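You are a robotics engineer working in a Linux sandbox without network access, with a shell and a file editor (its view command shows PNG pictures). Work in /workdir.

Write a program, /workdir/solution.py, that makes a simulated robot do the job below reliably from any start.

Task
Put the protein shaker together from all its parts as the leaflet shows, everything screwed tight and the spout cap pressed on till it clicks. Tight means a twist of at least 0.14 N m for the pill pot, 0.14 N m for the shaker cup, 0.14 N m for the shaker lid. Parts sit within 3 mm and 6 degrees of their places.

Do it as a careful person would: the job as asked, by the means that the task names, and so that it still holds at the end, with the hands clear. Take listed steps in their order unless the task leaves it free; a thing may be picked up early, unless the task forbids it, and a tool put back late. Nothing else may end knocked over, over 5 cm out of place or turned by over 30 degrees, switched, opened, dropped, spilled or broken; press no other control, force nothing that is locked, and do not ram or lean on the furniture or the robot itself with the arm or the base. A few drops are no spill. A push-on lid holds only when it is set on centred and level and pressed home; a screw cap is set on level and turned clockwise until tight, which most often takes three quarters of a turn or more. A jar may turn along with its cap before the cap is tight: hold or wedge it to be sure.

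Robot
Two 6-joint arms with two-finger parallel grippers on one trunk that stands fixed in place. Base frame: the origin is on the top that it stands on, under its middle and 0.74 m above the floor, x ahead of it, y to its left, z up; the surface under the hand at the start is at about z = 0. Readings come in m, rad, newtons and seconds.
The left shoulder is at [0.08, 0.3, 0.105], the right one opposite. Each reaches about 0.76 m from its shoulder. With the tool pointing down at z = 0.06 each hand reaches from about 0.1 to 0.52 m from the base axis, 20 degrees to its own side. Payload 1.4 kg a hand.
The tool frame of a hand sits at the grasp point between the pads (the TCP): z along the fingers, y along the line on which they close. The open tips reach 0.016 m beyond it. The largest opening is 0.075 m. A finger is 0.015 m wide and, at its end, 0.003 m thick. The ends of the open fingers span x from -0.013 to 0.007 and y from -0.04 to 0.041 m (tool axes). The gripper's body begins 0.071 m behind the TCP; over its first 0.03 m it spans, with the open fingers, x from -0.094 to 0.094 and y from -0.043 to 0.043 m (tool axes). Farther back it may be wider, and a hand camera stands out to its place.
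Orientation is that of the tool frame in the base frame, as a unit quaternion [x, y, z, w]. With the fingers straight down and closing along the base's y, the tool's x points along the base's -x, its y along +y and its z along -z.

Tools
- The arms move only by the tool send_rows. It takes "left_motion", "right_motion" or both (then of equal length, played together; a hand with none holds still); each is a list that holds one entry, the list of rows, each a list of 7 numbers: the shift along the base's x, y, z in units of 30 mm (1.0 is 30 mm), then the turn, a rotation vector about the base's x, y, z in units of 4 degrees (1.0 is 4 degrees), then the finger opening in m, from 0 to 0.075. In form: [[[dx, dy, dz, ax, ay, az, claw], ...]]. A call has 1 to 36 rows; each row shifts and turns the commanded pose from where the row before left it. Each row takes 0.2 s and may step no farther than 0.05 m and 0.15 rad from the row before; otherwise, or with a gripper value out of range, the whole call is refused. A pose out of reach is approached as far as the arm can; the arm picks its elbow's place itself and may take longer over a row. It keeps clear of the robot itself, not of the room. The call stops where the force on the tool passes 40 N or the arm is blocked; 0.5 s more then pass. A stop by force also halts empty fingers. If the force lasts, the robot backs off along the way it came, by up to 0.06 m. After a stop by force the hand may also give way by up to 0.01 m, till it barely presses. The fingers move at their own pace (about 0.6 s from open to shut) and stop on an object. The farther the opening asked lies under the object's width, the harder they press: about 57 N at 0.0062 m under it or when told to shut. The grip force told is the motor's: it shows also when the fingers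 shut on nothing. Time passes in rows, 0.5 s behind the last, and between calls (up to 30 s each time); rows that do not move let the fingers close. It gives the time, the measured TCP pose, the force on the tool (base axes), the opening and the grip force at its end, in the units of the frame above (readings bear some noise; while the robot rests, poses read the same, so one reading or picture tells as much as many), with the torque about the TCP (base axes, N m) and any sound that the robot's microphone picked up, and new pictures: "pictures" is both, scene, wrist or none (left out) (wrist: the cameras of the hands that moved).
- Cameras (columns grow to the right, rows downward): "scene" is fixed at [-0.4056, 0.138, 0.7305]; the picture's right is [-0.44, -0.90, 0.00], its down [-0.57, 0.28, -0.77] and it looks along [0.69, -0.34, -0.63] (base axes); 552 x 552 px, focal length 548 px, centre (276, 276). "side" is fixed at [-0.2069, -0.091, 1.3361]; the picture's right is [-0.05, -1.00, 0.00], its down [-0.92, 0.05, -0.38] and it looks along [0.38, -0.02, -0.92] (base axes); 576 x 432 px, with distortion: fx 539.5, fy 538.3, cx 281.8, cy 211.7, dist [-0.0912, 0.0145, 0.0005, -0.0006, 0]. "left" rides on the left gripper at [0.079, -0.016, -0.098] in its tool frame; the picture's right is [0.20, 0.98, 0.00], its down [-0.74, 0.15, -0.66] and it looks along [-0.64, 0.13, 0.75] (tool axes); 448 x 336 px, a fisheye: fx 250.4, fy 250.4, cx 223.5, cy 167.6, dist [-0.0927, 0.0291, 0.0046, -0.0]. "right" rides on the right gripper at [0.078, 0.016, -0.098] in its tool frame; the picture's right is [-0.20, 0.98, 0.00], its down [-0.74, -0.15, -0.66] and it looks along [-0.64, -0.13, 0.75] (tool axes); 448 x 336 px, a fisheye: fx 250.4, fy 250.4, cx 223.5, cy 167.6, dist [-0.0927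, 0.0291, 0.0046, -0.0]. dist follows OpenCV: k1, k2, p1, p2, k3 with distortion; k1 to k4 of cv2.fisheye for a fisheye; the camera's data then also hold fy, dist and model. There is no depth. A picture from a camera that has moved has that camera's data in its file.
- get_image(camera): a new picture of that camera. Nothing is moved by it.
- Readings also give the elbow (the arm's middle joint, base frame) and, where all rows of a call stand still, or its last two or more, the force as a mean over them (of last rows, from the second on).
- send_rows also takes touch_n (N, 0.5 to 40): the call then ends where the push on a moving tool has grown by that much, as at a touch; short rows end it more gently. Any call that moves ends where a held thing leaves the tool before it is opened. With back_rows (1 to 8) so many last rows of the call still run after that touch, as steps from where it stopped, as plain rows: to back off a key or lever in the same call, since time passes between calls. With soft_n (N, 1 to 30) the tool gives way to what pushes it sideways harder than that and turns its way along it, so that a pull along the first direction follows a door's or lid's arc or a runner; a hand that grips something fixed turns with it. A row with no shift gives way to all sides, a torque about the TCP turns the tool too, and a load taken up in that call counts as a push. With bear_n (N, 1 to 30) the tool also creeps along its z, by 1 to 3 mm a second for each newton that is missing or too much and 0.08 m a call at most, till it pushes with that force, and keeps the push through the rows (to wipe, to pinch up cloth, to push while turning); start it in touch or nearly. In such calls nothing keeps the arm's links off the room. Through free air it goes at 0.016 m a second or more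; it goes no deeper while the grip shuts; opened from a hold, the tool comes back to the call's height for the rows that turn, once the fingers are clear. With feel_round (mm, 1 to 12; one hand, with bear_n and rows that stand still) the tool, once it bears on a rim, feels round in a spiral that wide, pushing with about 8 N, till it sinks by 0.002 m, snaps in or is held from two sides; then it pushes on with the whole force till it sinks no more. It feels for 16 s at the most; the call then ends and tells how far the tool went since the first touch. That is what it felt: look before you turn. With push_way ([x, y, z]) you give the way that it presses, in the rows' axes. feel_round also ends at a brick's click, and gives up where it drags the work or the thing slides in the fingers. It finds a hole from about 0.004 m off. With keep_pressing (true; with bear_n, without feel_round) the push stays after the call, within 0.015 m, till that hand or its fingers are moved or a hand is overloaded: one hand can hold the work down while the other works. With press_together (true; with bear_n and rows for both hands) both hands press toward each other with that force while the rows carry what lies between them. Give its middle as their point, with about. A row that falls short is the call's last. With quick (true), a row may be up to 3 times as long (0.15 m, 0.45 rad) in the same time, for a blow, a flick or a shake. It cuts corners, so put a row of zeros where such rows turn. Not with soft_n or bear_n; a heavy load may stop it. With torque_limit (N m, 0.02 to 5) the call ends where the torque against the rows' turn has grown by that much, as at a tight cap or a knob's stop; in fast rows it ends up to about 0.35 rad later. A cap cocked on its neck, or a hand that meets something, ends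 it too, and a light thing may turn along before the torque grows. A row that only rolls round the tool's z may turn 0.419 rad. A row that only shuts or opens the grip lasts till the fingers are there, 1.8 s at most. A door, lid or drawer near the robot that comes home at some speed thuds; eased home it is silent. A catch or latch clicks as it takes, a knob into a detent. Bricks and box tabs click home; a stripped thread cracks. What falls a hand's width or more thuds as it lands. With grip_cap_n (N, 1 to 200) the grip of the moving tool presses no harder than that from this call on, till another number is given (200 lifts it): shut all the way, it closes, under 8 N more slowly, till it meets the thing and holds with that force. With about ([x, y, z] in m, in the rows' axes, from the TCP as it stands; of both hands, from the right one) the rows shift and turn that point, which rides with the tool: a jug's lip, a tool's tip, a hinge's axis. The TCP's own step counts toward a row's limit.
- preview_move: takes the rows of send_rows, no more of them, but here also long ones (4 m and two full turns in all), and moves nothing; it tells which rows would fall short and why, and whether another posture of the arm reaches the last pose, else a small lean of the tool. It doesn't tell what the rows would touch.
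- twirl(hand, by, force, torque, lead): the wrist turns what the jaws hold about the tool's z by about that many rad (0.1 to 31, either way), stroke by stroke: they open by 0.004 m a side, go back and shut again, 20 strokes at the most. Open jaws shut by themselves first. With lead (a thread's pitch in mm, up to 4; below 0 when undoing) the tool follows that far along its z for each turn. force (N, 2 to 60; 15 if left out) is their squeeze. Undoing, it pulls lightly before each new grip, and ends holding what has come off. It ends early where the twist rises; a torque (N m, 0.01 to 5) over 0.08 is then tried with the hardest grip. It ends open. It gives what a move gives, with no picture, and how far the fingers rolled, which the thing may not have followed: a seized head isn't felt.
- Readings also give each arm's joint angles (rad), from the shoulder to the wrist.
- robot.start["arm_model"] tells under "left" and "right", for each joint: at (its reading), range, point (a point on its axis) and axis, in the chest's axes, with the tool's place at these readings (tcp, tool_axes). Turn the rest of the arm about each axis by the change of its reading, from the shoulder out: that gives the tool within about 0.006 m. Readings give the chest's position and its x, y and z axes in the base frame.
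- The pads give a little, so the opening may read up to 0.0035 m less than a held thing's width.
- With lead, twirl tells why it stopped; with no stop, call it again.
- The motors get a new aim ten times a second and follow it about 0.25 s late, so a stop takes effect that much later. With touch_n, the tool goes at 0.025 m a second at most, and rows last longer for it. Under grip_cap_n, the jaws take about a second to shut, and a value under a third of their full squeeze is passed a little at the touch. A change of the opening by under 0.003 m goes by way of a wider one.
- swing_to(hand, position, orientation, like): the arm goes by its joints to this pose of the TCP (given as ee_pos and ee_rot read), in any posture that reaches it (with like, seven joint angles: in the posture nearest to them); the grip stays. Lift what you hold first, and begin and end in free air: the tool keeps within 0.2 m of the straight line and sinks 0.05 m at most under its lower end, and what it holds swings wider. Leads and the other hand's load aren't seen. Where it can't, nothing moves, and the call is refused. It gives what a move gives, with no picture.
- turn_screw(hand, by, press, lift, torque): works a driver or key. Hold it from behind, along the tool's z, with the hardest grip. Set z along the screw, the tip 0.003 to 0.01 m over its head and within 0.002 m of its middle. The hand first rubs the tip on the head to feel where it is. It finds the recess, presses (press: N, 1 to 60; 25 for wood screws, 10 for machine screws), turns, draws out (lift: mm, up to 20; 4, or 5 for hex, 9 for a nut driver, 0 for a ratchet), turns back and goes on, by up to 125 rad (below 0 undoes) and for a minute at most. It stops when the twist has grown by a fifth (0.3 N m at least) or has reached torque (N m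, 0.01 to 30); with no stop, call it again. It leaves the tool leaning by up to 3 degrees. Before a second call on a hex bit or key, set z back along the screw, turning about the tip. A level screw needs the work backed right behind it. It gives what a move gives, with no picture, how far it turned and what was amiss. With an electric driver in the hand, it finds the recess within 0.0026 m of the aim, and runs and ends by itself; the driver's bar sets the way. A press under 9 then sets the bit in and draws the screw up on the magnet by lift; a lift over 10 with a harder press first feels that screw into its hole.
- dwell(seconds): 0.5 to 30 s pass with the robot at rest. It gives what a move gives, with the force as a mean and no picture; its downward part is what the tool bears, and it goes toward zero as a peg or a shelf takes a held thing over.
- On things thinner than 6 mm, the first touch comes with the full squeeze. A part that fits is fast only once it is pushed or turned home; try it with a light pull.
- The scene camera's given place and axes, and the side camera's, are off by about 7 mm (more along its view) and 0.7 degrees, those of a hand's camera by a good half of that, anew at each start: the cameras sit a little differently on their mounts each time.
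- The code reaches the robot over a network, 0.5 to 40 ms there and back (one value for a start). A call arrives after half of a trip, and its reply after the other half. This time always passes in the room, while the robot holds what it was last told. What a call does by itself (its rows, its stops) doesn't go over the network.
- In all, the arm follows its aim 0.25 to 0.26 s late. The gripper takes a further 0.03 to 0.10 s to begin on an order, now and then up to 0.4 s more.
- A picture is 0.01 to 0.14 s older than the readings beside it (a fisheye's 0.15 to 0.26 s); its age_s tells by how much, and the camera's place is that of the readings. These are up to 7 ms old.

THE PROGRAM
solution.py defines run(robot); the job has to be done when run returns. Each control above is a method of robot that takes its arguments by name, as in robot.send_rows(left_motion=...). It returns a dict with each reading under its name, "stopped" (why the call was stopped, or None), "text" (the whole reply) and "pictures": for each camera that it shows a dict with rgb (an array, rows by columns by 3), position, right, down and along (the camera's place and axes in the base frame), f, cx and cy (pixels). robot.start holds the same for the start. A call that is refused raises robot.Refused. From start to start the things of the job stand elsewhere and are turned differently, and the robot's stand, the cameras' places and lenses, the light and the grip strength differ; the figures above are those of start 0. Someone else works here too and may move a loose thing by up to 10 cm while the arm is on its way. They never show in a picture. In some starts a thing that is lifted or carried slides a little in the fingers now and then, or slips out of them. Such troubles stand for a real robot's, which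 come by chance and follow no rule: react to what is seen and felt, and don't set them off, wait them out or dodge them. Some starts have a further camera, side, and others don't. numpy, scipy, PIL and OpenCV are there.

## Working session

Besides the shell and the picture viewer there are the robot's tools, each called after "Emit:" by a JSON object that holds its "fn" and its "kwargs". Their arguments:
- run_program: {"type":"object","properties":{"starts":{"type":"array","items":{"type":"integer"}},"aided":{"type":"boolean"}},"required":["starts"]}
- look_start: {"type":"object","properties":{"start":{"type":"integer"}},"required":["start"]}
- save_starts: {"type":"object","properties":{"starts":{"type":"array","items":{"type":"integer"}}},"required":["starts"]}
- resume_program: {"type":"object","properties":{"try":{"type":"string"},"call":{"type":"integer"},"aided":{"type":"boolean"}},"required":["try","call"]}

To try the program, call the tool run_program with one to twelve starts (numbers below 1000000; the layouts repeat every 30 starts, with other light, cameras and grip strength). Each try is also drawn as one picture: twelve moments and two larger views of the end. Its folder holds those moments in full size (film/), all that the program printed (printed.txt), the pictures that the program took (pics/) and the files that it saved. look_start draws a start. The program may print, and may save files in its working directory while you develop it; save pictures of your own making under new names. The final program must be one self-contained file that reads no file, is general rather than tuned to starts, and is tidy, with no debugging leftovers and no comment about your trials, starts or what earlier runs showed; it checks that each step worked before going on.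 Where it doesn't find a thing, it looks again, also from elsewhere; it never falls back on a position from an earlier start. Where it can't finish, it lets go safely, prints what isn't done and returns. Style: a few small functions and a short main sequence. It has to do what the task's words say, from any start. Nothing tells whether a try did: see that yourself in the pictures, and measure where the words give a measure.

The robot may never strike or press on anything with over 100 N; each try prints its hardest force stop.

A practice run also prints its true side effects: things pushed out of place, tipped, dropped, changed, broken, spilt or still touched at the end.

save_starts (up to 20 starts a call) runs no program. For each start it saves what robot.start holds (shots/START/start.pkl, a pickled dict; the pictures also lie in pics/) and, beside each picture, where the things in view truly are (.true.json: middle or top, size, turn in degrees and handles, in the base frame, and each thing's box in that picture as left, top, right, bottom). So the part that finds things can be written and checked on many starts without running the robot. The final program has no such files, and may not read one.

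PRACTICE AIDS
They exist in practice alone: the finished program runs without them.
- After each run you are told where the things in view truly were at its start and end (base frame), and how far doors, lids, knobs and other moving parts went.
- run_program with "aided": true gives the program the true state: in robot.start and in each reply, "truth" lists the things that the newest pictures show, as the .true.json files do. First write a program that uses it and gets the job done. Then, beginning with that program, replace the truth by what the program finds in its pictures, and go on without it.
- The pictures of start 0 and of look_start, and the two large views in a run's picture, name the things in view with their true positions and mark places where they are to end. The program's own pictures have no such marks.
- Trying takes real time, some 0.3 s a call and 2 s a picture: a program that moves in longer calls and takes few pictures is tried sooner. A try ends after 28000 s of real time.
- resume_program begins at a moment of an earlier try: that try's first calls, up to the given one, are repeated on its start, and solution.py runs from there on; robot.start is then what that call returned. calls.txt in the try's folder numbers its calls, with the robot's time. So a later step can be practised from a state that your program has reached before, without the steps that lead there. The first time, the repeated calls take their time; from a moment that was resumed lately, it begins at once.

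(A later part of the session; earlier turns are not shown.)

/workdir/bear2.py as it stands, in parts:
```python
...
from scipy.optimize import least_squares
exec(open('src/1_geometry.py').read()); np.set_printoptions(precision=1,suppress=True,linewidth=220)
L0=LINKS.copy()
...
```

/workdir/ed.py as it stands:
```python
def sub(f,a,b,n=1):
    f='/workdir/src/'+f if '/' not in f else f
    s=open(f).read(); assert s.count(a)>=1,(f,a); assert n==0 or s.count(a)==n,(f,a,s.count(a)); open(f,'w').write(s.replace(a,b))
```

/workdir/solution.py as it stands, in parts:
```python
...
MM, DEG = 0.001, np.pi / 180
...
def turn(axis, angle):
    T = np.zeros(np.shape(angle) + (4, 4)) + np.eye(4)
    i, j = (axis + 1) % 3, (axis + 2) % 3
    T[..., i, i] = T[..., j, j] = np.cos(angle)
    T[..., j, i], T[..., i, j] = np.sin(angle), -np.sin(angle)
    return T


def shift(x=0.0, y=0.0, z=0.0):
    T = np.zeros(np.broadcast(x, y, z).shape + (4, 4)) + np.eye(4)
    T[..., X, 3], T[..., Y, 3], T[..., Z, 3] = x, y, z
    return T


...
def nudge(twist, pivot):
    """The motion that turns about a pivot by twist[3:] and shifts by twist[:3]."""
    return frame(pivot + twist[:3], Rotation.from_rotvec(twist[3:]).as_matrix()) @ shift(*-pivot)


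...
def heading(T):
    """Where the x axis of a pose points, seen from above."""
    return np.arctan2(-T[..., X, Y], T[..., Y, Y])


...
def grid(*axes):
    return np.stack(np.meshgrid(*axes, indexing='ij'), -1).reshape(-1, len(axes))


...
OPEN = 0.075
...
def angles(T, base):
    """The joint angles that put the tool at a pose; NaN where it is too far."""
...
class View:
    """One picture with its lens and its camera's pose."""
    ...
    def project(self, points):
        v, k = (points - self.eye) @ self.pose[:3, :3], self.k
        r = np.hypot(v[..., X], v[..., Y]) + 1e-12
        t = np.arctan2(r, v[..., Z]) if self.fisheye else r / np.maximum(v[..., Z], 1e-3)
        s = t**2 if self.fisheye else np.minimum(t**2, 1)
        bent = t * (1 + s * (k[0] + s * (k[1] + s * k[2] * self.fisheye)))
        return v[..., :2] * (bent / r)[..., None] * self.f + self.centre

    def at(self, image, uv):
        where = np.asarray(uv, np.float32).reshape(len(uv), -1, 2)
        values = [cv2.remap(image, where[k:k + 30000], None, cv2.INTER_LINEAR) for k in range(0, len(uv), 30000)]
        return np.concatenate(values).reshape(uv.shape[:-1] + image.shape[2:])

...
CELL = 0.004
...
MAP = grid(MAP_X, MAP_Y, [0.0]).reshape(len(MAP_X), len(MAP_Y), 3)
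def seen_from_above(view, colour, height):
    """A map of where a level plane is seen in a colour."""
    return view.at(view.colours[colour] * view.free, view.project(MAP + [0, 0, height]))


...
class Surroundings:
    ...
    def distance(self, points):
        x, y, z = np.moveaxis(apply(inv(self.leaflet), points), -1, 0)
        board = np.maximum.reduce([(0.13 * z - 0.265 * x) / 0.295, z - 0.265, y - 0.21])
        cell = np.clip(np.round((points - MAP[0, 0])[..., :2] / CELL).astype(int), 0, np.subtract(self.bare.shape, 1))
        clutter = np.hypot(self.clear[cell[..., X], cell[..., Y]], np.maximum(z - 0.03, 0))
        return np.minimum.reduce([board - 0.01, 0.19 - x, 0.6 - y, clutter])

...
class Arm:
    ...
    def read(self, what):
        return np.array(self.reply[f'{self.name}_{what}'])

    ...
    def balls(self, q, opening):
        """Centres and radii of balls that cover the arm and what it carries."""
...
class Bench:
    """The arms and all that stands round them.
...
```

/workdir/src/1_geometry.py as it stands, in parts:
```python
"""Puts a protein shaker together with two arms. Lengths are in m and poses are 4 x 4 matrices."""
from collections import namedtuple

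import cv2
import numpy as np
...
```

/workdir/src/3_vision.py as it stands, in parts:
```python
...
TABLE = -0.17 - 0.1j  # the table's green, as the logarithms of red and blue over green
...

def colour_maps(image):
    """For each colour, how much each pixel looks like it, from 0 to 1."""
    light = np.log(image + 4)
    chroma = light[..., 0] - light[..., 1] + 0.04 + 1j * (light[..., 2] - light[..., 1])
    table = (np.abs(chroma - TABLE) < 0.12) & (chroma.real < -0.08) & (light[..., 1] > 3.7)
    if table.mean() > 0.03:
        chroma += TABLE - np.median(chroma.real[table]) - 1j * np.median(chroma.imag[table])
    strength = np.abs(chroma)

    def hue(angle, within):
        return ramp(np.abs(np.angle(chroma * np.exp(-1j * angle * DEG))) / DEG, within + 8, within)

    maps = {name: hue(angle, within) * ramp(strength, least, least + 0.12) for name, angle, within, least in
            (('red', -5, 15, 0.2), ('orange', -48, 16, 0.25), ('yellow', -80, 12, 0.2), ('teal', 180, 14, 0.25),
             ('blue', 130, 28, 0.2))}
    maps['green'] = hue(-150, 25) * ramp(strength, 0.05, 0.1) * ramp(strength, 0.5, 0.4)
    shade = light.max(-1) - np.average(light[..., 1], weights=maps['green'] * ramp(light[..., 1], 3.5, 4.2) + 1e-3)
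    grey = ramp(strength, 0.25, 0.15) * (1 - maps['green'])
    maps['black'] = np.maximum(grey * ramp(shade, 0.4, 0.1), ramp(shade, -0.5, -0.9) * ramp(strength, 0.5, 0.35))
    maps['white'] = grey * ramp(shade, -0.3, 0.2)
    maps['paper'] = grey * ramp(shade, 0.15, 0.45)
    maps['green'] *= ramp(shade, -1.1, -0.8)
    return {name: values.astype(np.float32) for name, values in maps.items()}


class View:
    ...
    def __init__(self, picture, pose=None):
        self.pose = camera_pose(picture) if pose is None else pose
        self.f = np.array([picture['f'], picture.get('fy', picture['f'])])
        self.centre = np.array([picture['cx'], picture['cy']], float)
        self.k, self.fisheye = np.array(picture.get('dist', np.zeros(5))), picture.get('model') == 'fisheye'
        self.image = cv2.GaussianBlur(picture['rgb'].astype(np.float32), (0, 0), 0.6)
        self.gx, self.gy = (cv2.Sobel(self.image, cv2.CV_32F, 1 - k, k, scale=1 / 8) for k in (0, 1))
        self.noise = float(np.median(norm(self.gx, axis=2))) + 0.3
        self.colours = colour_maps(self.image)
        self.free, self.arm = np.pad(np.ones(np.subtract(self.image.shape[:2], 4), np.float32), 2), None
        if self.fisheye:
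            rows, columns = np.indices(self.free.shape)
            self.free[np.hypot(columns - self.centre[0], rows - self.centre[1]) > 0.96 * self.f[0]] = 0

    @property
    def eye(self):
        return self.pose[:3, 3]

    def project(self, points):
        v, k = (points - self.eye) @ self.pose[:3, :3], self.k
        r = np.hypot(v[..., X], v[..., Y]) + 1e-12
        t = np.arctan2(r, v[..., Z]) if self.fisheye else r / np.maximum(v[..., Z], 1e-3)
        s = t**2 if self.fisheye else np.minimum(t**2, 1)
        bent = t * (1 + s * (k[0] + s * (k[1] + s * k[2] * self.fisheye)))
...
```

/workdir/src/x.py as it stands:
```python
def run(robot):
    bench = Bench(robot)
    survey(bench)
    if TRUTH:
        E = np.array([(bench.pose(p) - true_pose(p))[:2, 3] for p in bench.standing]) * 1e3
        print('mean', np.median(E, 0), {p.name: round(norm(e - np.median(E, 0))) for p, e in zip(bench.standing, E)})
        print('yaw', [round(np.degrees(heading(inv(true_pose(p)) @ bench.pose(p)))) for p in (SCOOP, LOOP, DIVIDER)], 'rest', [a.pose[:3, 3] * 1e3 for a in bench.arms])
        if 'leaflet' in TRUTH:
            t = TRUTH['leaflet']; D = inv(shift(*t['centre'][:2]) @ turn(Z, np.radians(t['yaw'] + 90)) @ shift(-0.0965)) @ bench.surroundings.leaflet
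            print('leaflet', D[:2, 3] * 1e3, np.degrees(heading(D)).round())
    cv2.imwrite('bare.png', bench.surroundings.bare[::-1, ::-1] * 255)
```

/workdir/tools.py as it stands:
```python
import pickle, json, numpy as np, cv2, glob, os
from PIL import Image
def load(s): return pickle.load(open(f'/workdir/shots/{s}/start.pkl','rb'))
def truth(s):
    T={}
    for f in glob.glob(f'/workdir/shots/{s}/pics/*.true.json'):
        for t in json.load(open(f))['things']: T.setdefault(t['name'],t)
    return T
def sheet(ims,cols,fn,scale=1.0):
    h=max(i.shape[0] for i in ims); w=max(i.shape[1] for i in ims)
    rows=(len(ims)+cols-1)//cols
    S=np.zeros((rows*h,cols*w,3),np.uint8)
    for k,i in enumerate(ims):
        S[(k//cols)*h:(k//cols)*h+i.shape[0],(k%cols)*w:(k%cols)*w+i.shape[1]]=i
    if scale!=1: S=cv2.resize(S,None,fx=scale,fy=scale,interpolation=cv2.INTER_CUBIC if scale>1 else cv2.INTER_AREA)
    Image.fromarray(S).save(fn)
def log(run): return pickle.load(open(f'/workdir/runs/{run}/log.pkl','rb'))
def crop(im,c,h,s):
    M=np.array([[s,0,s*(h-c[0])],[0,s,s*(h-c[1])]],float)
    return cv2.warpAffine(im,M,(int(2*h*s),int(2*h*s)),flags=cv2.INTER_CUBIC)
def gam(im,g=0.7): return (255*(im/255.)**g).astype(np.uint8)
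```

View /workdir/runs/016_start9/film/11_43s.png

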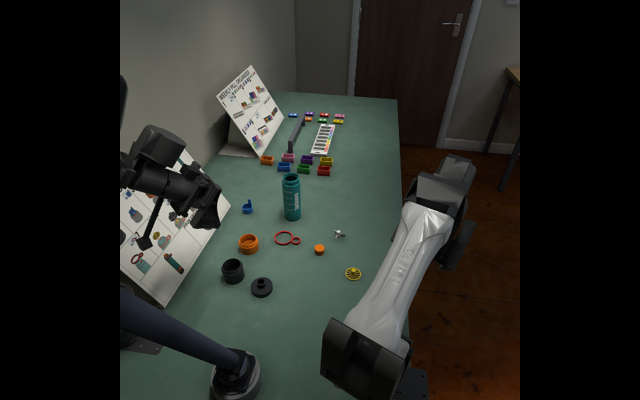

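```bash
cd /workdir && cat > t.py <<'E'
from tools import *
exec(open('solution.py').read().split('# ======')[0])
np.set_printoptions(precision=3,suppress=True,linewidth=200)
L=log('016_start9')
for k in (14,15):
    r=L[k][2]; print(k, r['left_ee_pos'], r['left_elbow'], r['left_joint angles'], r['left_force'])
T=truth(9)
for n,t in T.items(): print(n,t['centre'],t.get('size'),t['yaw'])
E
python3 t.py; grep -n "def run" -A60 runs/012_start4/solution.py | head -90; ls runs
```

```text
14 [0.2198, 0.0219, 0.1507] [0.118, 0.2011, 0.3519] [1.044, 0.367, 0.0, 1.288, 1.484, 1.555, -0.014] [0.4, -1.5, 0.6]
15 [0.2447, 0.1359, 0.239] [-0.027, 0.3749, 0.3319] [0.712, -0.538, 0.0, 1.895, 1.016, 1.545, -0.019] [0.0, 0.1, -0.7]
powder pot [0.268, 0.112, 0.025] [0.058, 0.058, 0.049] -103.0
powder scoop [0.545, 0.167, 0.022] [0.036, 0.036, 0.043] -17.0
pill divider [0.48, -0.154, 0.012] [0.039, 0.034, 0.024] -50.0
carry loop [0.435, -0.001, 0.004] [0.085, 0.059, 0.008] -98.0
mixing grid [0.332, -0.217, 0.01] [0.044, 0.043, 0.02] 4.0
pill pot [0.379, 0.106, 0.019] [0.058, 0.058, 0.038] -136.0
shaker cup [0.549, 0.009, 0.081] [0.058, 0.058, 0.162] -78.0
shaker lid [0.241, 0.022, 0.016] [0.058, 0.058, 0.032] -15.0
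spout cap [0.4, -0.109, 0.01] [0.03, 0.03, 0.02] -163.0
leaflet [0.353, 0.336, 0.133] [0.42, 0.193, 0.265] -2.0
916:def run(robot):
917-    bench = Bench(robot)
918-    survey(bench)
919-    insert(bench, SCOOP, 0.013)
920-    arm, side = fetch(bench, PILL_POT)
921-    foot = bench.pose(bench.shaker)[:3, 3] + [0, 0, PILL_POT.seat + THREAD]
922-    a, b = stroke_of(bench, arm, foot, 180 * DEG); print('stroke', np.degrees([a, b]))
923-    travel(bench, arm, carry(arm, foot + [0, 0, 0.03], a))
924-    line_up(bench, arm, arm, a)
925-    arm.glide(carry(arm, foot, a), pace=0.1, push=10, pictures='wrist'); status(arm, 'set'); tshow(PILL_POT, POWDER_POT)
926-    left = 470 * DEG
927-    while True:
928-        e = max(b, a - left); left -= a - e
929-        turn_load(arm, foot, a, e, 12, pictures='wrist'); status(arm, 'turned'); tshow(PILL_POT, POWDER_POT)
930-        foot = foot - [0, 0, PITCH * (a - e) / 2 / np.pi]
931-        if left < 0.01: break
932-        grip_anew(arm, foot, e, a); status(arm, 'regrip')
933-    built(bench); del bench.standing[bench.shaker]
934-    arm.load, arm.held = bench.shaker, arm.held @ shift(z=-PILL_POT.seat)
935-    arm.glide(shift(z=0.06) @ arm.pose, pace=0.4); sight_load(bench, arm, arm); tshow(PILL_POT, POWDER_POT, SCOOP)
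936-    helper = bench.other(arm); opts = []
937-    for foot in grid(np.arange(0.18, 0.45, 0.03), np.arange(-0.15, 0.16, 0.03), [0.09, 0.11]):
938-        load, arm.load = arm.load, None
939-        poses, backs, swing = hold_poses(helper, shift(*foot), 0.014, (80, 90))
940-        rooms = bench.room(helper, helper.solve(np.stack([poses, backs])), floor=0, other=helper.partner_rest).min(0)
941-        arm.load = load
942-        for k in np.flatnonzero(rooms > ENOUGH):
943-            side = heading(poses[k]) - arm.side * np.pi / 2
944-            r = bench.room(arm, arm.solve(np.array([carry(arm, foot, side + d) for d in (-0.45, 0, 0.45)]))).min()
945-            opts.append((min(r, rooms[k], 0.03) - 0.01 * swing[k], foot, poses[k], backs[k], side))
946-    v, foot, pose, back, side = max(opts, key=lambda o: o[0]); print('air', v, foot * 1e3, np.degrees([side, heading(pose)]), pose[2, 2])
947-    travel(bench, arm, carry(arm, foot, side + 0.4))
948-    take_hold(bench, helper, pose, back, bench.shaker, shift(*foot)); status(helper, 'hold'); tshow(PILL_POT, POWDER_POT, SCOOP)
949-    robot.get_image(camera='scene'); helper.view(); arm.view()
950-    a = side + 0.4
951-    for s in range(3):
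952-        for k in range(9):
953-            turn_load(arm, foot, a - k * 5 * DEG, a - (k + 1) * 5 * DEG, 0.01, pictures='wrist'); status(arm, 'turn')
954-            print('        helper', np.array(arm.reply[helper.name + '_ft_torque']).tolist(), arm.reply[helper.name + '_force'], 'rel', TRUTH['pill pot']['yaw'] - TRUTH['powder pot']['yaw'], TRUTH['pill pot']['foot_top_z'][0] - TRUTH['powder pot']['foot_top_z'][0])
955-            if abs(arm.read('ft_torque')[2]) > 0.6: return
956-        grip_anew(arm, foot, a - 45 * DEG, a)
957-
958-# ================================================================ practice only
959-import pickle, time as _time, traceback
960-np.set_printoptions(precision=1, suppress=True, linewidth=200)
961-LOG = []
962-TN = {'scoop': 'powder scoop', 'divider': 'pill divider', 'cup': 'shaker cup', 'lid': 'shaker lid', 'shaker': 'powder pot'}
963-TRUTH = {}
964-class Spy:
965-    def __init__(s, robot):
966-        s.robot, s.start, s.Refused = robot, robot.start, robot.Refused
967-        s.keep('start', {}, robot.start)
968-    def keep(s, name, kw, r):
969-        LOG.append((name, kw, r))
970-        for t in r.get('truth') or []: TRUTH[t['name']] = t
971-        x = [l for l in r['text'].split('\n') if not l.startswith(('left_', 'right_', 'chest', 'time', 'right joints', 'left joints', 'truth'))]
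972-        if any(x) and name != 'start': print(f'   #{len(LOG)-1} TEXT', ' / '.join(x)[:300])
973-        return r
974-    def __getattr__(s, name):
975-        return lambda **kw: s.keep(name, kw, getattr(s.robot, name)(**kw))
976-def true_pose(part):
--
985:def run(robot):
986-    t = _time.process_time()
987-    try: _run(Spy(robot))
988-    except Exception: print(traceback.format_exc()[-900:])
989-    print('calls', len(LOG), 'cpu %.0f' % (_time.process_time() - t))
990-    if not globals().get('REPLAY'): pickle.dump(LOG, open('log.pkl', 'wb'))
003_start0
004_start4
005_start4
006_start4
007_start4
008_start34
008_start4
009_start34
009_start4
009_start64
010_start4
011_start4
012_start4
013_start4
014_start0
014_start17
014_start21
014_start9
015_start12
015_start3
015_start4
016_start17
016_start21
016_start4
016_start9
```

```bash
cd /workdir && cat > t.py <<'E'
from tools import *
exec(open('solution.py').read().split('# ======')[0])
np.set_printoptions(precision=3,suppress=True,linewidth=200)
L=log('016_start9')
class R: start=L[0][2]
b=Bench(R); print(b.surroundings.leaflet[:2,3], np.degrees(heading(b.surroundings.leaflet)))
a=b.arms[0]; a.reply=L[15][2]
c,r=a.balls(a.q,OPEN); print(np.c_[c,r,b.surroundings.distance(c)-r][:11])
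for s in range(30):
    S=load(s); R.start=S; b=Bench(R); t=truth(s).get('leaflet')
    if t is None: print(s,'none'); continue
    D = inv(shift(*t['centre'][:2]) @ turn(Z, np.radians(t['yaw'] + 90)) @ shift(-0.0965)) @ b.surroundings.leaflet
    print(s, 'side' in S['pictures'], t['centre'][:2], t['yaw'], (D[:2,3]*1e3).round(), np.degrees(heading(D)).round())
E
python3 t.py
```

```text
[0.34 0.25] 87.0
[[ 0.043  0.313  0.174  0.042  0.037]
 [ 0.02   0.333  0.225  0.042  0.062]
 [-0.004  0.353  0.277  0.042  0.063]
 [-0.03   0.374  0.332  0.042  0.043]
 [-0.01   0.356  0.399  0.036  0.066]
 [ 0.029  0.323  0.41   0.036  0.097]
 [ 0.066  0.29   0.42   0.036  0.116]
 [ 0.104  0.258  0.431  0.036  0.148]
 [ 0.142  0.225  0.442  0.036  0.18 ]
 [ 0.18   0.192  0.388  0.036  0.184]
 [ 0.204  0.172  0.428  0.04   0.215]]
0 True [0.475, 0.112] -48.0 [ 1. 12.] -0.0
1 True [0.522, 0.083] -45.0 [8. 8.] 1.0
2 True [0.451, 0.066] -45.0 [5. 4.] 2.0
3 True [0.628, -0.21] -90.0 [ 8. 15.] 3.0
4 True [0.522, 0.083] -45.0 [ 8. -1.] 2.0
5 True [0.512, 0.096] -45.0 [ 6. -7.] -2.0
6 none
7 True [0.464, 0.133] -47.0 [4. 5.] -0.0
8 True [0.503, 0.02] -45.0 [ 0. -7.] 0.0
9 True [0.353, 0.336] -2.0 [10. 10.] -1.0
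10 True [0.486, 0.048] -45.0 [7. 4.] 1.0
11 True [0.628, -0.11] -90.0 [-13.   5.] 4.0
12 True [0.39, 0.343] -3.0 [3. 6.] 1.0
13 True [0.551, 0.041] -46.0 [13. -4.] 5.0
14 True [0.473, 0.121] -46.0 [12. -3.] 0.0
15 True [0.445, 0.14] -48.0 [ 8. -1.] 1.0
16 True [0.362, 0.354] 0.0 [ -7. -13.] 1.0
17 none
18 True [0.622, -0.097] -89.0 [4. 9.] 2.0
19 True [0.479, 0.051] -44.0 [5. 8.] -1.0
20 True [0.477, 0.049] -47.0 [2. 2.] 1.0
21 none
22 True [0.473, 0.031] -43.0 [13. -9.] 2.0
23 none
24 True [0.54, 0.055] -43.0 [0. 3.] -0.0
25 True [0.528, -0.5] -90.0 [  3. 675.] -0.0
26 True [0.476, 0.241] -39.0 [ 9. 10.] -1.0
27 True [0.492, 0.053] -49.0 [ 7. -8.] -0.0
28 True [0.522, 0.013] -45.0 [-14.  73.] 6.0
29 True [0.514, 0.052] -46.0 [-2. -0.] -1.0
```

```bash
cd /workdir && cat > t.py <<'E'
from tools import *
exec(open('solution.py').read().split('# ======')[0])
np.set_printoptions(precision=3,suppress=True,linewidth=200)
L=log('016_start9')
class R: start=L[0][2]
b=Bench(R); a=b.arms[0]; a.reply=L[14][2]; T=a.reading
for k,row in enumerate(L[15][1]['left_motion'][0]):
    T=nudge(np.r_[np.array(row[:3])*.03,np.array(row[3:6])*4*DEG],T[:3,3])@T
    q=angles(T,a.plinth); c,r=a.balls(q,OPEN); d=b.surroundings.distance(c)-r
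    print(k+1,T[:3,3],q,c[3],d.min().round(3),d.argmin())
print(L[15][2]['text'][-900:])
E
python3 t.py; python3 -c "
from tools import *
S=load(9); S2=load(12)
sheet([S['pictures']['scene']['rgb'],S['pictures']['side']['rgb'],S2['pictures']['scene']['rgb'],S2['pictures']['side']['rgb']],2,'v/a.png')"
```

```text
1 [ 0.204 -0.007  0.148] [-1.127  0.361  1.293  1.401  0.018  0.021] [0.105 0.198 0.353] 0.034 0
2 [ 0.185 -0.036  0.148] [-1.208  0.355  1.298  1.316  0.018  0.018] [0.096 0.195 0.353] 0.035 0
3 [ 0.164 -0.063  0.149] [-1.286  0.35   1.303  1.235  0.018  0.015] [0.087 0.194 0.354] 0.036 0
4 [ 0.14  -0.087  0.152] [-1.362  0.345  1.307  1.157  0.019  0.012] [0.079 0.193 0.354] 0.037 0
5 [ 0.144 -0.085  0.163] [-1.35   0.289  1.344  1.119  0.019  0.011] [0.077 0.207 0.359] 0.034 0
6 [ 0.166 -0.064  0.179] [-1.281  0.199  1.405  1.107  0.019  0.011] [0.077 0.231 0.364] 0.028 0
7 [ 0.186 -0.041  0.194] [-1.208  0.105  1.467  1.095  0.019  0.012] [0.073 0.256 0.368] 0.021 0
8 [ 0.204 -0.015  0.207] [-1.133  0.007  1.531  1.082  0.018  0.012] [0.065 0.28  0.369] 0.014 0
9 [0.22  0.014 0.218] [-1.054 -0.096  1.599  1.068  0.018  0.012] [0.053 0.305 0.368] 0.015 0
10 [0.232 0.044 0.228] [-0.971 -0.205  1.671  1.054  0.018  0.012] [0.037 0.328 0.363] 0.019 0
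11 [0.24  0.077 0.235] [-0.883 -0.32   1.746  1.04   0.018  0.012] [0.016 0.349 0.355] 0.025 0
12 [0.245 0.11  0.24 ] [-0.789 -0.442  1.827  1.024  0.017  0.012] [-0.009  0.366  0.343] 0.032 0
13 [0.246 0.145 0.242] [-0.688 -0.575  1.913  1.007  0.017  0.012] [-0.039  0.378  0.325] 0.04 3
14 [0.246 0.145 0.242] [-0.688 -0.575  1.913  1.007  0.017  0.012] [-0.039  0.378  0.325] 0.04 3
15 [0.246 0.145 0.242] [-0.688 -0.575  1.913  1.007  0.017  0.012] [-0.039  0.378  0.325] 0.04 3
01, -0.03]
left_width: 0.0749
left_grasp_force: 0.0
left_joint angles: [0.712, -0.538, 0.0, 1.895, 1.016, 1.545, -0.019]
left_elbow: [-0.027, 0.3749, 0.3319]
right_ee_pos: [0.2025, -0.3532, 0.2408]
right_ee_rot: [0.166, 0.94, -0.054, 0.294]
right_force: [-0.5, -0.2, 0.2]
right_mean force: [0.11, 0.98, -0.4]
right_ft_torque: [0.02, 0.0, -0.02]
right_width: 0.0749
right_grasp_force: 0.0
right_joint angles: [-0.358, -0.691, 0.0, 1.841, 1.382, 1.569, -0.007]
right_elbow: [-0.0791, -0.2478, 0.309]
left joints allow a turn about the tool's z of: [2.094, -2.269]
the left forearm leant on something, up to 37 N
chest position: [-0.0, -0.0, 0.105]
chest axes: [[1.0, 0.0, 0.0], [0.0, 1.0, 0.0], [0.0, 0.0, 1.0]]
hardest press of base, trunk or arm so far: 35 N
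stops so far: 1
stopped in row 15 (left hand): the arm was blocked (forearm on something outside); the commanded pose is now the measured one
```

View /workdir/v/a.png

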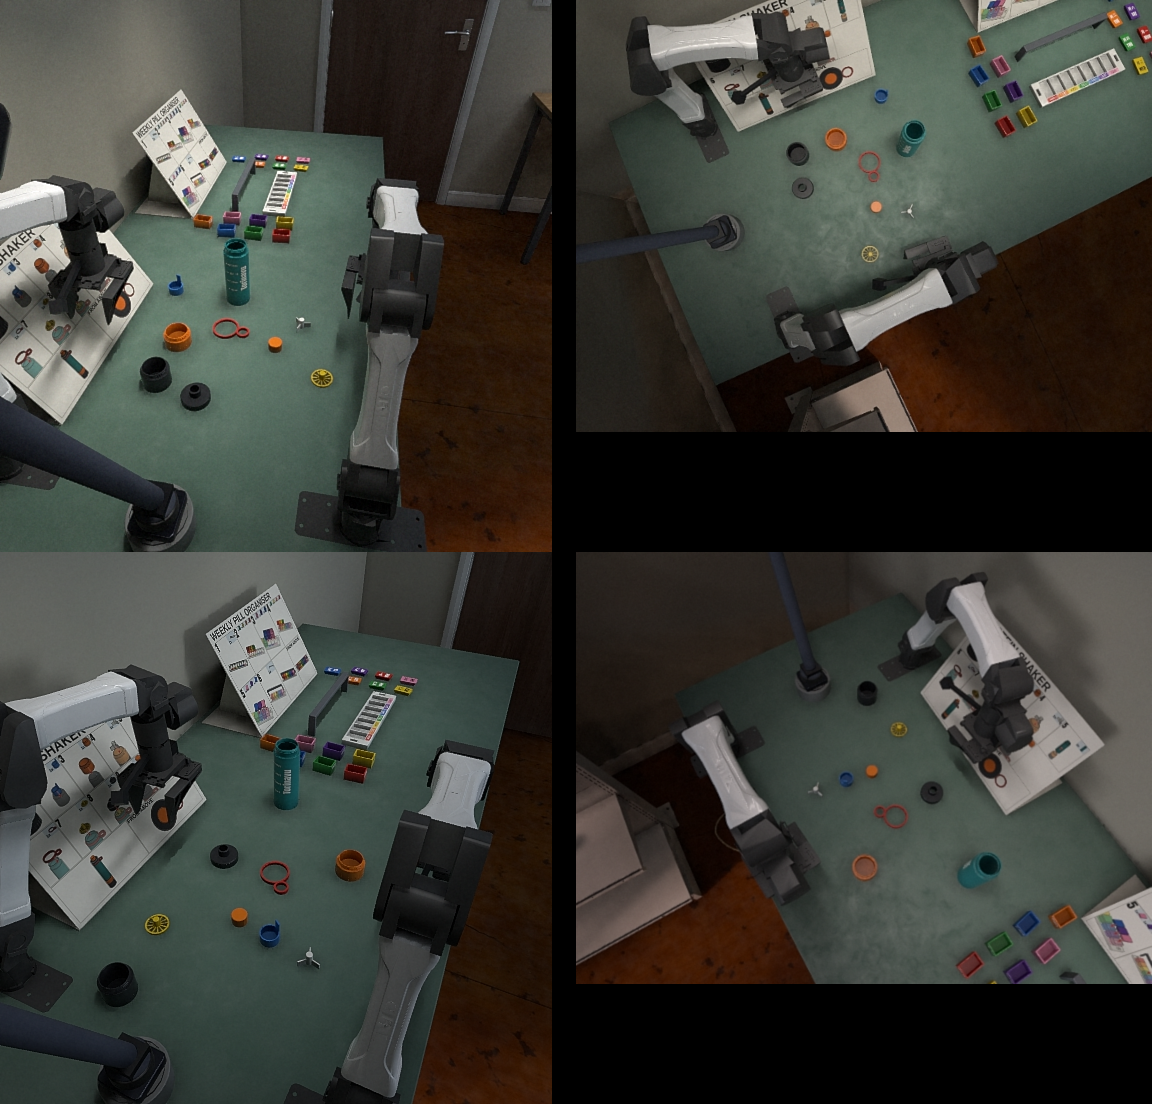

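```bash
cd /workdir && cat > t.py <<'E'
from tools import *
exec(open('solution.py').read().split('# ======')[0])
np.set_printoptions(precision=3,suppress=True,linewidth=200)
ims=[]
for s in (9,12,16,26,4,17):
    S=load(s)
    for cam in ('side',) if 'side' in S['pictures'] else ('scene',):
        v=View(S['pictures'][cam])
        xs,ys=np.arange(0.8,-0.4,-0.003),np.arange(0.75,-0.6,-0.003)
        P=grid(xs,ys,[0.]).reshape(len(xs),len(ys),3)
        im=gam(np.clip(v.at(v.image,v.project(P)),0,255).astype(np.uint8),0.6).copy()
        for x in np.arange(-0.3,0.8,0.1):
            for y in np.arange(-0.5,0.75,0.1):
                cv2.circle(im,(int(round((0.75-y)/0.003)),int(round((0.8-x)/0.003))),2 if abs(x)+abs(y)>0.01 else 4,(255,255,0),-1)
        cv2.putText(im,str(s),(5,20),0,0.7,(255,255,255),2); ims.append(im)
sheet(ims,3,'v/a.png')
E
python3 t.py
```

```text
(no output)
```

View /workdir/v/a.png

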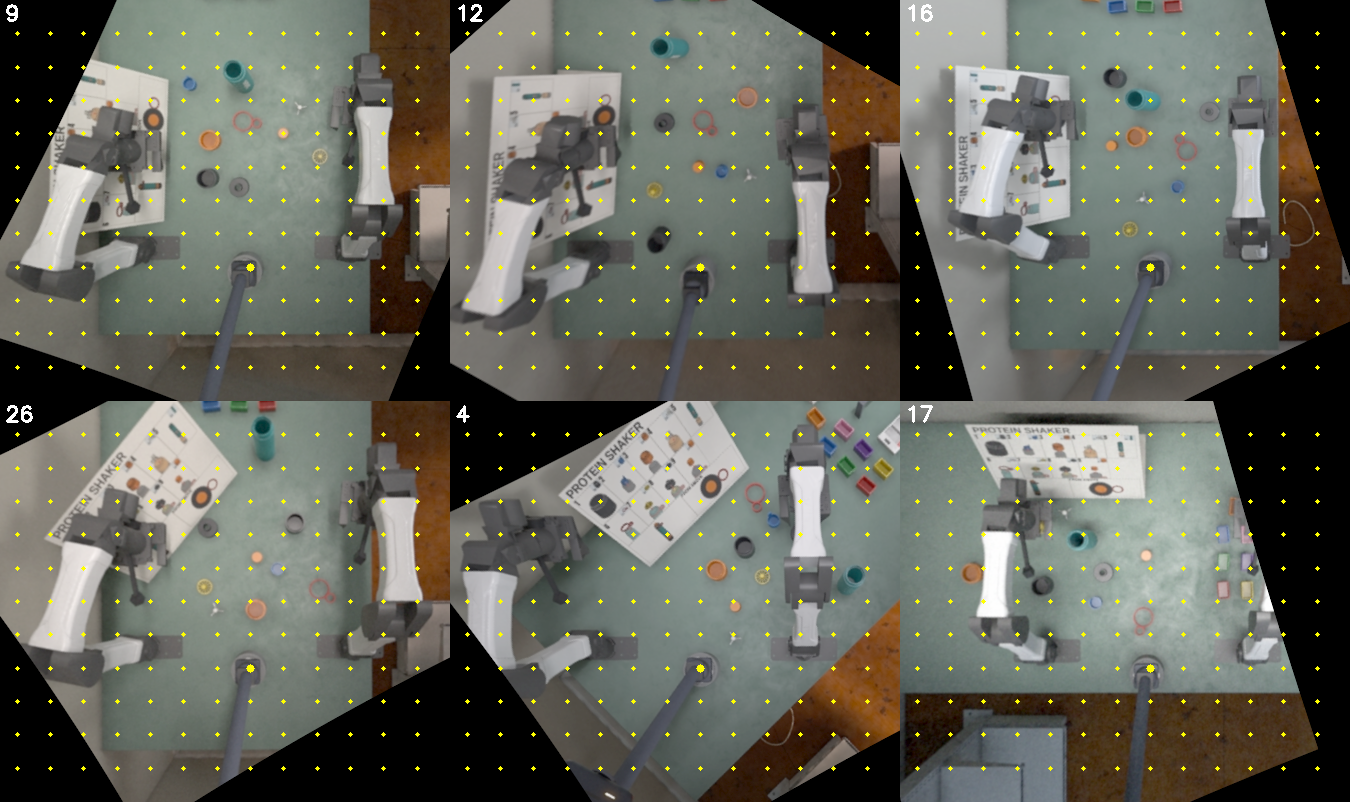

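```bash
cd /workdir && cat > t.py <<'E'
from tools import *
exec(open('solution.py').read().split('# ======')[0])
from scipy.spatial import ConvexHull
np.set_printoptions(precision=3,suppress=True,linewidth=200)
ims=[]
for s in range(30):
    S=load(s)
    vs=[View(S['pictures'][c]) for c in ('scene','side','left','right') if c in S['pictures']]
    im=np.zeros(MAP.shape,np.uint8)
    for v,c in zip(vs,(1,0,2,2) if len(vs)==4 else (1,2,2)):
        g=(seen_from_above(v,'green',0)>0.5)&(norm(MAP-v.eye,axis=-1)<(0.6 if v.fisheye else 2))
        g=cv2.morphologyEx(g.astype(np.uint8),cv2.MORPH_OPEN,np.ones((9,9)))
        im[...,c]|=g*200
    im=im[::-1,::-1].copy()
    cv2.putText(im,str(s),(5,25),0,0.9,(255,255,255),2)
    for y in (-.3,.3): cv2.circle(im,(int((0.75-y)/CELL),int((0.85-0.06)/CELL)),10,(255,255,255),2)
    ims.append(np.pad(im,((2,2),(2,2),(0,0)),constant_values=120))
sheet(ims,5,'v/a.png',0.7)
E
python3 t.py
```

```text
(no output)
```

View /workdir/v/a.png

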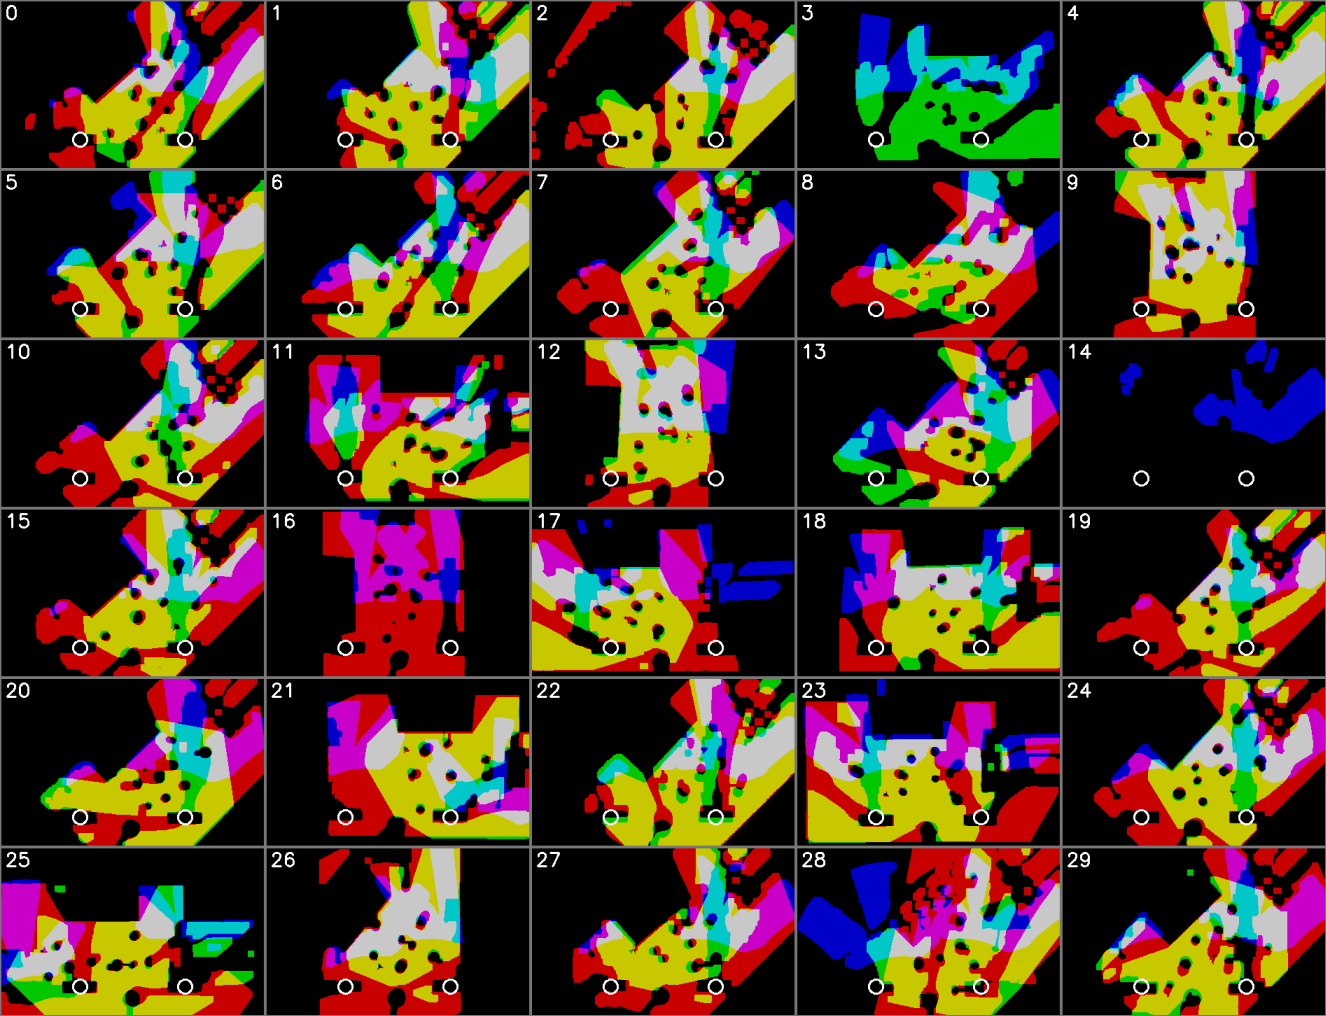

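```bash
cd /workdir && cat > t.py <<'E'
from tools import *
exec(open('solution.py').read().split('# ======')[0])
np.set_printoptions(precision=2,suppress=True,linewidth=200)
P=grid(np.arange(0.1,0.35,0.01),np.arange(-0.2,0.1,0.01),[0.])
for s in range(30):
    S=load(s); o=[]
    for c in ('scene','side'):
        if c in S['pictures']:
            v=View(S['pictures'][c]); x=np.log(v.at(v.image,v.project(P))+4); m=np.median(np.c_[x[:,0]-x[:,1]+0.04,x[:,2]-x[:,1],x[:,1]],0)
            o.append(f"{m} g{np.median(v.at(v.colours['green'],v.project(P))):.1f}")
    print(s,*o)
sheet([load(s)['pictures'][c]['rgb'] for s,c in ((14,'scene'),(14,'side'),(16,'scene'),(28,'side'),(28,'left'),(2,'side'))],3,'v/a.png',0.7)
E
python3 t.py
```

```text
0 [-0.19 -0.05  4.81] g1.0 [-0.2  -0.02  4.85] g1.0
1 [-0.22 -0.11  4.79] g1.0 [-0.18 -0.04  5.  ] g1.0
2 [-0.19 -0.11  4.64] g1.0 [-0.21 -0.07  4.88] g1.0
3 [-0.17 -0.03  4.77] g1.0 [-0.2   0.05  4.98] g0.0
4 [-0.17 -0.08  4.68] g1.0 [-0.12 -0.05  4.62] g1.0
5 [-0.1  -0.11  4.68] g1.0 [-0.18 -0.05  4.65] g1.0
6 [-0.14 -0.15  4.78] g1.0 [-0.14 -0.13  4.69] g1.0
7 [-0.17 -0.05  4.62] g1.0 [-0.15 -0.02  4.81] g1.0
8 [-0.15 -0.12  4.39] g1.0 [-0.16 -0.13  4.67] g1.0
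9 [-0.17 -0.12  4.72] g1.0 [-0.09 -0.12  4.66] g1.0
10 [-0.2  -0.05  4.71] g1.0 [-0.14 -0.06  4.69] g1.0
11 [-0.18 -0.12  4.79] g1.0 [-0.15 -0.11  4.83] g1.0
12 [-0.2  -0.09  4.33] g1.0 [-0.11 -0.09  4.35] g1.0
13 [-0.16 -0.12  4.48] g1.0 [-0.11 -0.14  4.55] g1.0
14 [-0.23  0.02  4.57] g0.0 [-0.24  0.03  4.66] g0.0
15 [-0.09 -0.18  4.42] g1.0 [-0.11 -0.13  4.47] g1.0
16 [-0.31  0.02  4.63] g0.0 [-0.15 -0.06  4.52] g1.0
17 [-0.13 -0.1   4.6 ] g1.0 [-0.08 -0.06  4.97] g1.0
18 [-0.21 -0.08  4.77] g1.0 [-0.15 -0.07  4.91] g1.0
19 [-0.16 -0.13  4.68] g1.0 [-0.13 -0.12  4.73] g1.0
20 [-0.16 -0.11  4.81] g1.0 [-0.15 -0.1   4.59] g1.0
21 [-0.16 -0.13  4.74] g1.0 [-0.19 -0.1   4.76] g1.0
22 [-0.15 -0.14  4.53] g1.0 [-0.08 -0.14  4.72] g1.0
23 [-0.2  -0.04  4.98] g1.0 [-0.19 -0.05  4.97] g1.0
24 [-0.2  -0.06  4.83] g1.0 [-0.16 -0.07  4.76] g1.0
25 [-0.17 -0.12  4.66] g1.0 [-0.09 -0.09  4.94] g1.0
26 [-0.12 -0.1   4.7 ] g1.0 [-0.06 -0.11  4.69] g1.0
27 [-0.28 -0.05  4.6 ] g1.0 [-0.12 -0.08  4.76] g1.0
28 [-0.27 -0.02  4.45] g1.0 [-0.25  0.01  4.6 ] g1.0
29 [-0.21 -0.03  4.76] g1.0 [-0.2  -0.01  4.68] g1.0
```

View /workdir/v/a.png

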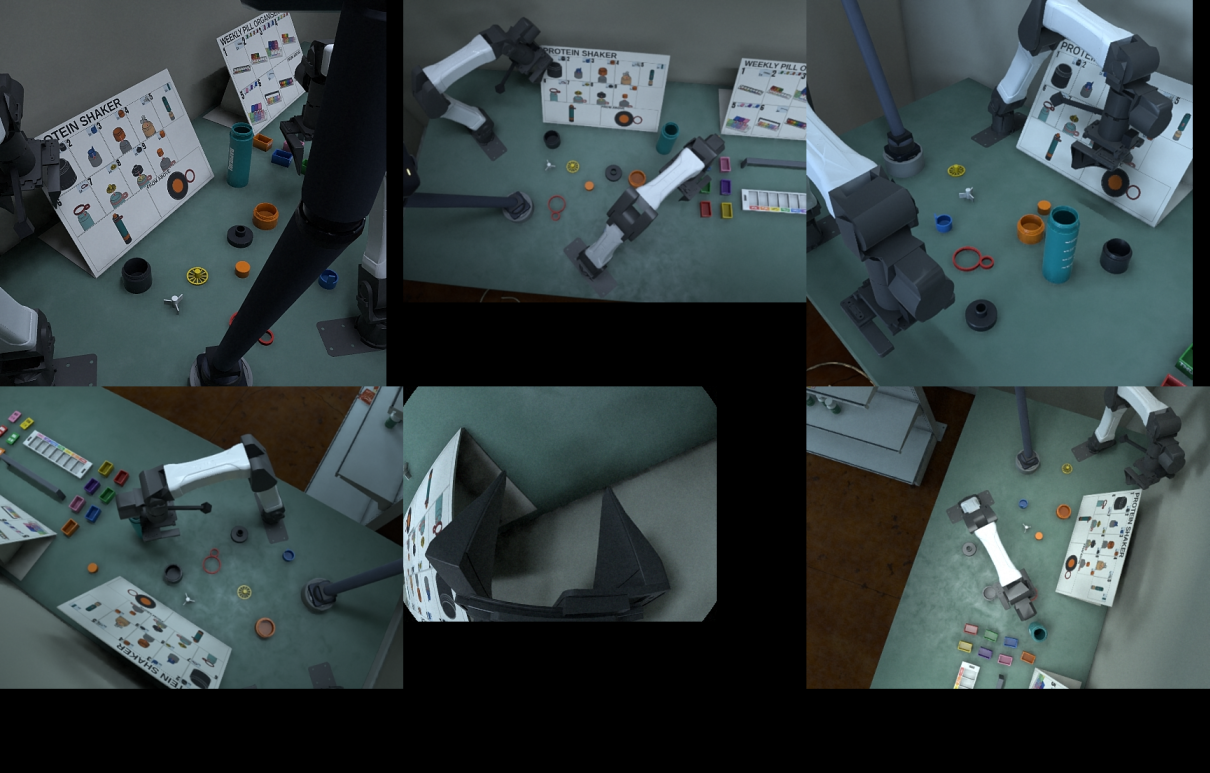

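```bash
cd /workdir && python3 - <<'E'
from ed import sub
sub('3_vision.py','''    table = (np.abs(chroma - TABLE) < 0.12) & (chroma.real < -0.08) & (light[..., 1] > 3.7)
    if table.mean() > 0.03:
        chroma += TABLE - np.median(chroma.real[table]) - 1j * np.median(chroma.imag[table])
    strength = np.abs(chroma)
''','''    chroma -= colour_cast(chroma[light[..., 1] > 3.7])
    strength = np.abs(chroma)
''')
sub('3_vision.py','''def colour_maps(image):''','''def colour_cast(chroma):
    """How far off the table's colour is in a picture: it is the greenest of the common colours."""
    edges = np.linspace(-0.205, 0.205, 42)
    counts = np.histogram2d((chroma - TABLE).real, (chroma - TABLE).imag, [edges, edges])[0]
    red, blue = grid(edges[1:] - 0.005, edges[1:] - 0.005).T
    k = np.argmax((cv2.GaussianBlur(counts, (0, 0), 1.5).ravel() - 10) * np.exp(-12 * red - 6 * blue))
    return red[k] + 1j * blue[k] if counts.sum() > 5000 else 0


def colour_maps(image):''')
sub('3_vision.py','''        self.colours = colour_maps(self.image)
''','')
sub('3_vision.py','''    @property
    def eye(self):''','''    @cached_property
    def colours(self):
        return colour_maps(self.image)

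    @property
    def eye(self):''')
sub('1_geometry.py','from collections import namedtuple\n','from collections import namedtuple\nfrom functools import cached_property\n')
sub('dev.py',"'truth'))]","'truth', 'taken'))]")
E
./build.sh src/x.py src/dev.py
cat > t.py <<'E'
from tools import *
exec(open('solution.py').read().split('# ======')[0])
np.set_printoptions(precision=3,suppress=True,linewidth=200)
ims=[]
for s in range(30):
    S=load(s)
    vs=[View(S['pictures'][c]) for c in ('scene','side','left','right') if c in S['pictures']]
    im=np.zeros(MAP.shape,np.uint8)
    for v,c in zip(vs,(1,0,2,2) if len(vs)==4 else (1,2,2)):
        g=(seen_from_above(v,'green',0)>0.5)&(norm(MAP-v.eye,axis=-1)<(0.6 if v.fisheye else 2))
        g=cv2.morphologyEx(g.astype(np.uint8),cv2.MORPH_OPEN,np.ones((9,9)))
        im[...,c]|=g*200
    im=im[::-1,::-1].copy()
    cv2.putText(im,str(s),(5,25),0,0.9,(255,255,255),2)
    for y in (-.3,.3): cv2.circle(im,(int((0.75-y)/CELL),int((0.85-0.06)/CELL)),10,(255,255,255),2)
    ims.append(np.pad(im,((2,2),(2,2),(0,0)),constant_values=120))
sheet(ims,5,'v/a.png',0.55)
E
python3 t.py; cat det.py | head -40
```

```text
from tools import *; import sys,time
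REPLAY=True
exec(''.join(open(f).read() for f in sorted(glob.glob('src/[1-5]_*.py')))); run=None; exec(open('src/dev.py').read()); np.set_printoptions(precision=2,suppress=True)
class R0: pass
def views(a):
    if a.isdigit():
        st=load(int(a)); TRUTH.update(truth(int(a)))
        for c in ('scene','side'): yield (a,c),View(st['pictures'][c]),[]
    else:
        L=log(a); r=R0(); r.start=L[0][2]; TRUTH.update({t['name']:t for t in r.start['truth']}); A=[Arm(r,n,ERRORS.copy()) for n in('left','right')]
        for k,(_,kw,rep) in list(enumerate(L))[1:28]:
            for arm in A:
                if arm.name in (rep.get('pictures') or {}): r.send_rows=lambda **kw:rep; yield ((a,k),*arm.view())
OUT=[]; t0=time.time(); n=0
for a in sys.argv[2:]:
    TRUTH.clear()
    LF=None
    for tag,v,h in views(a):
        if LF is None: st=load(int(a)) if a.isdigit() else log(a)[0][2]; LF=find_leaflet([View(st['pictures'][c]) for c in('scene','side')])[0]; LB=(Shape(boxes=[(turn(Y,0.456),np.array([0,-0.21,0]),np.array([0.01,0.21,0.295]))]),LF); W=lambda p:apply(inv(LF),p)[0]<0.01 and min(norm(p[:2]-[0.06,y]) for y in(-.3,.3))<0.78
        h=h+[LB]
        n+=1
        for p in PARTS:
            if TN.get(p.name,p.name) not in TRUTH: continue
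            T=true_pose(p); ok=unhidden(v,T[None,:3,3]+[0,0,p.height/2],h)[0]
            OUT.append((tag,p.name,ok,norm(T[:3,3]-v.eye),[(l,norm((c-T)[:2,3]),c[:2,3],gam(crop(np.clip(v.image,0,255).astype(np.uint8),v.project(c[:3,3]+[0,0,p.height/2]),40,2)),heading(inv(T)@c)) for l,c in candidates(v,p,h,W)]))
print((time.time()-t0)/n,'s/view'); pickle.dump(OUT,open(sys.argv[1],'wb'))
```

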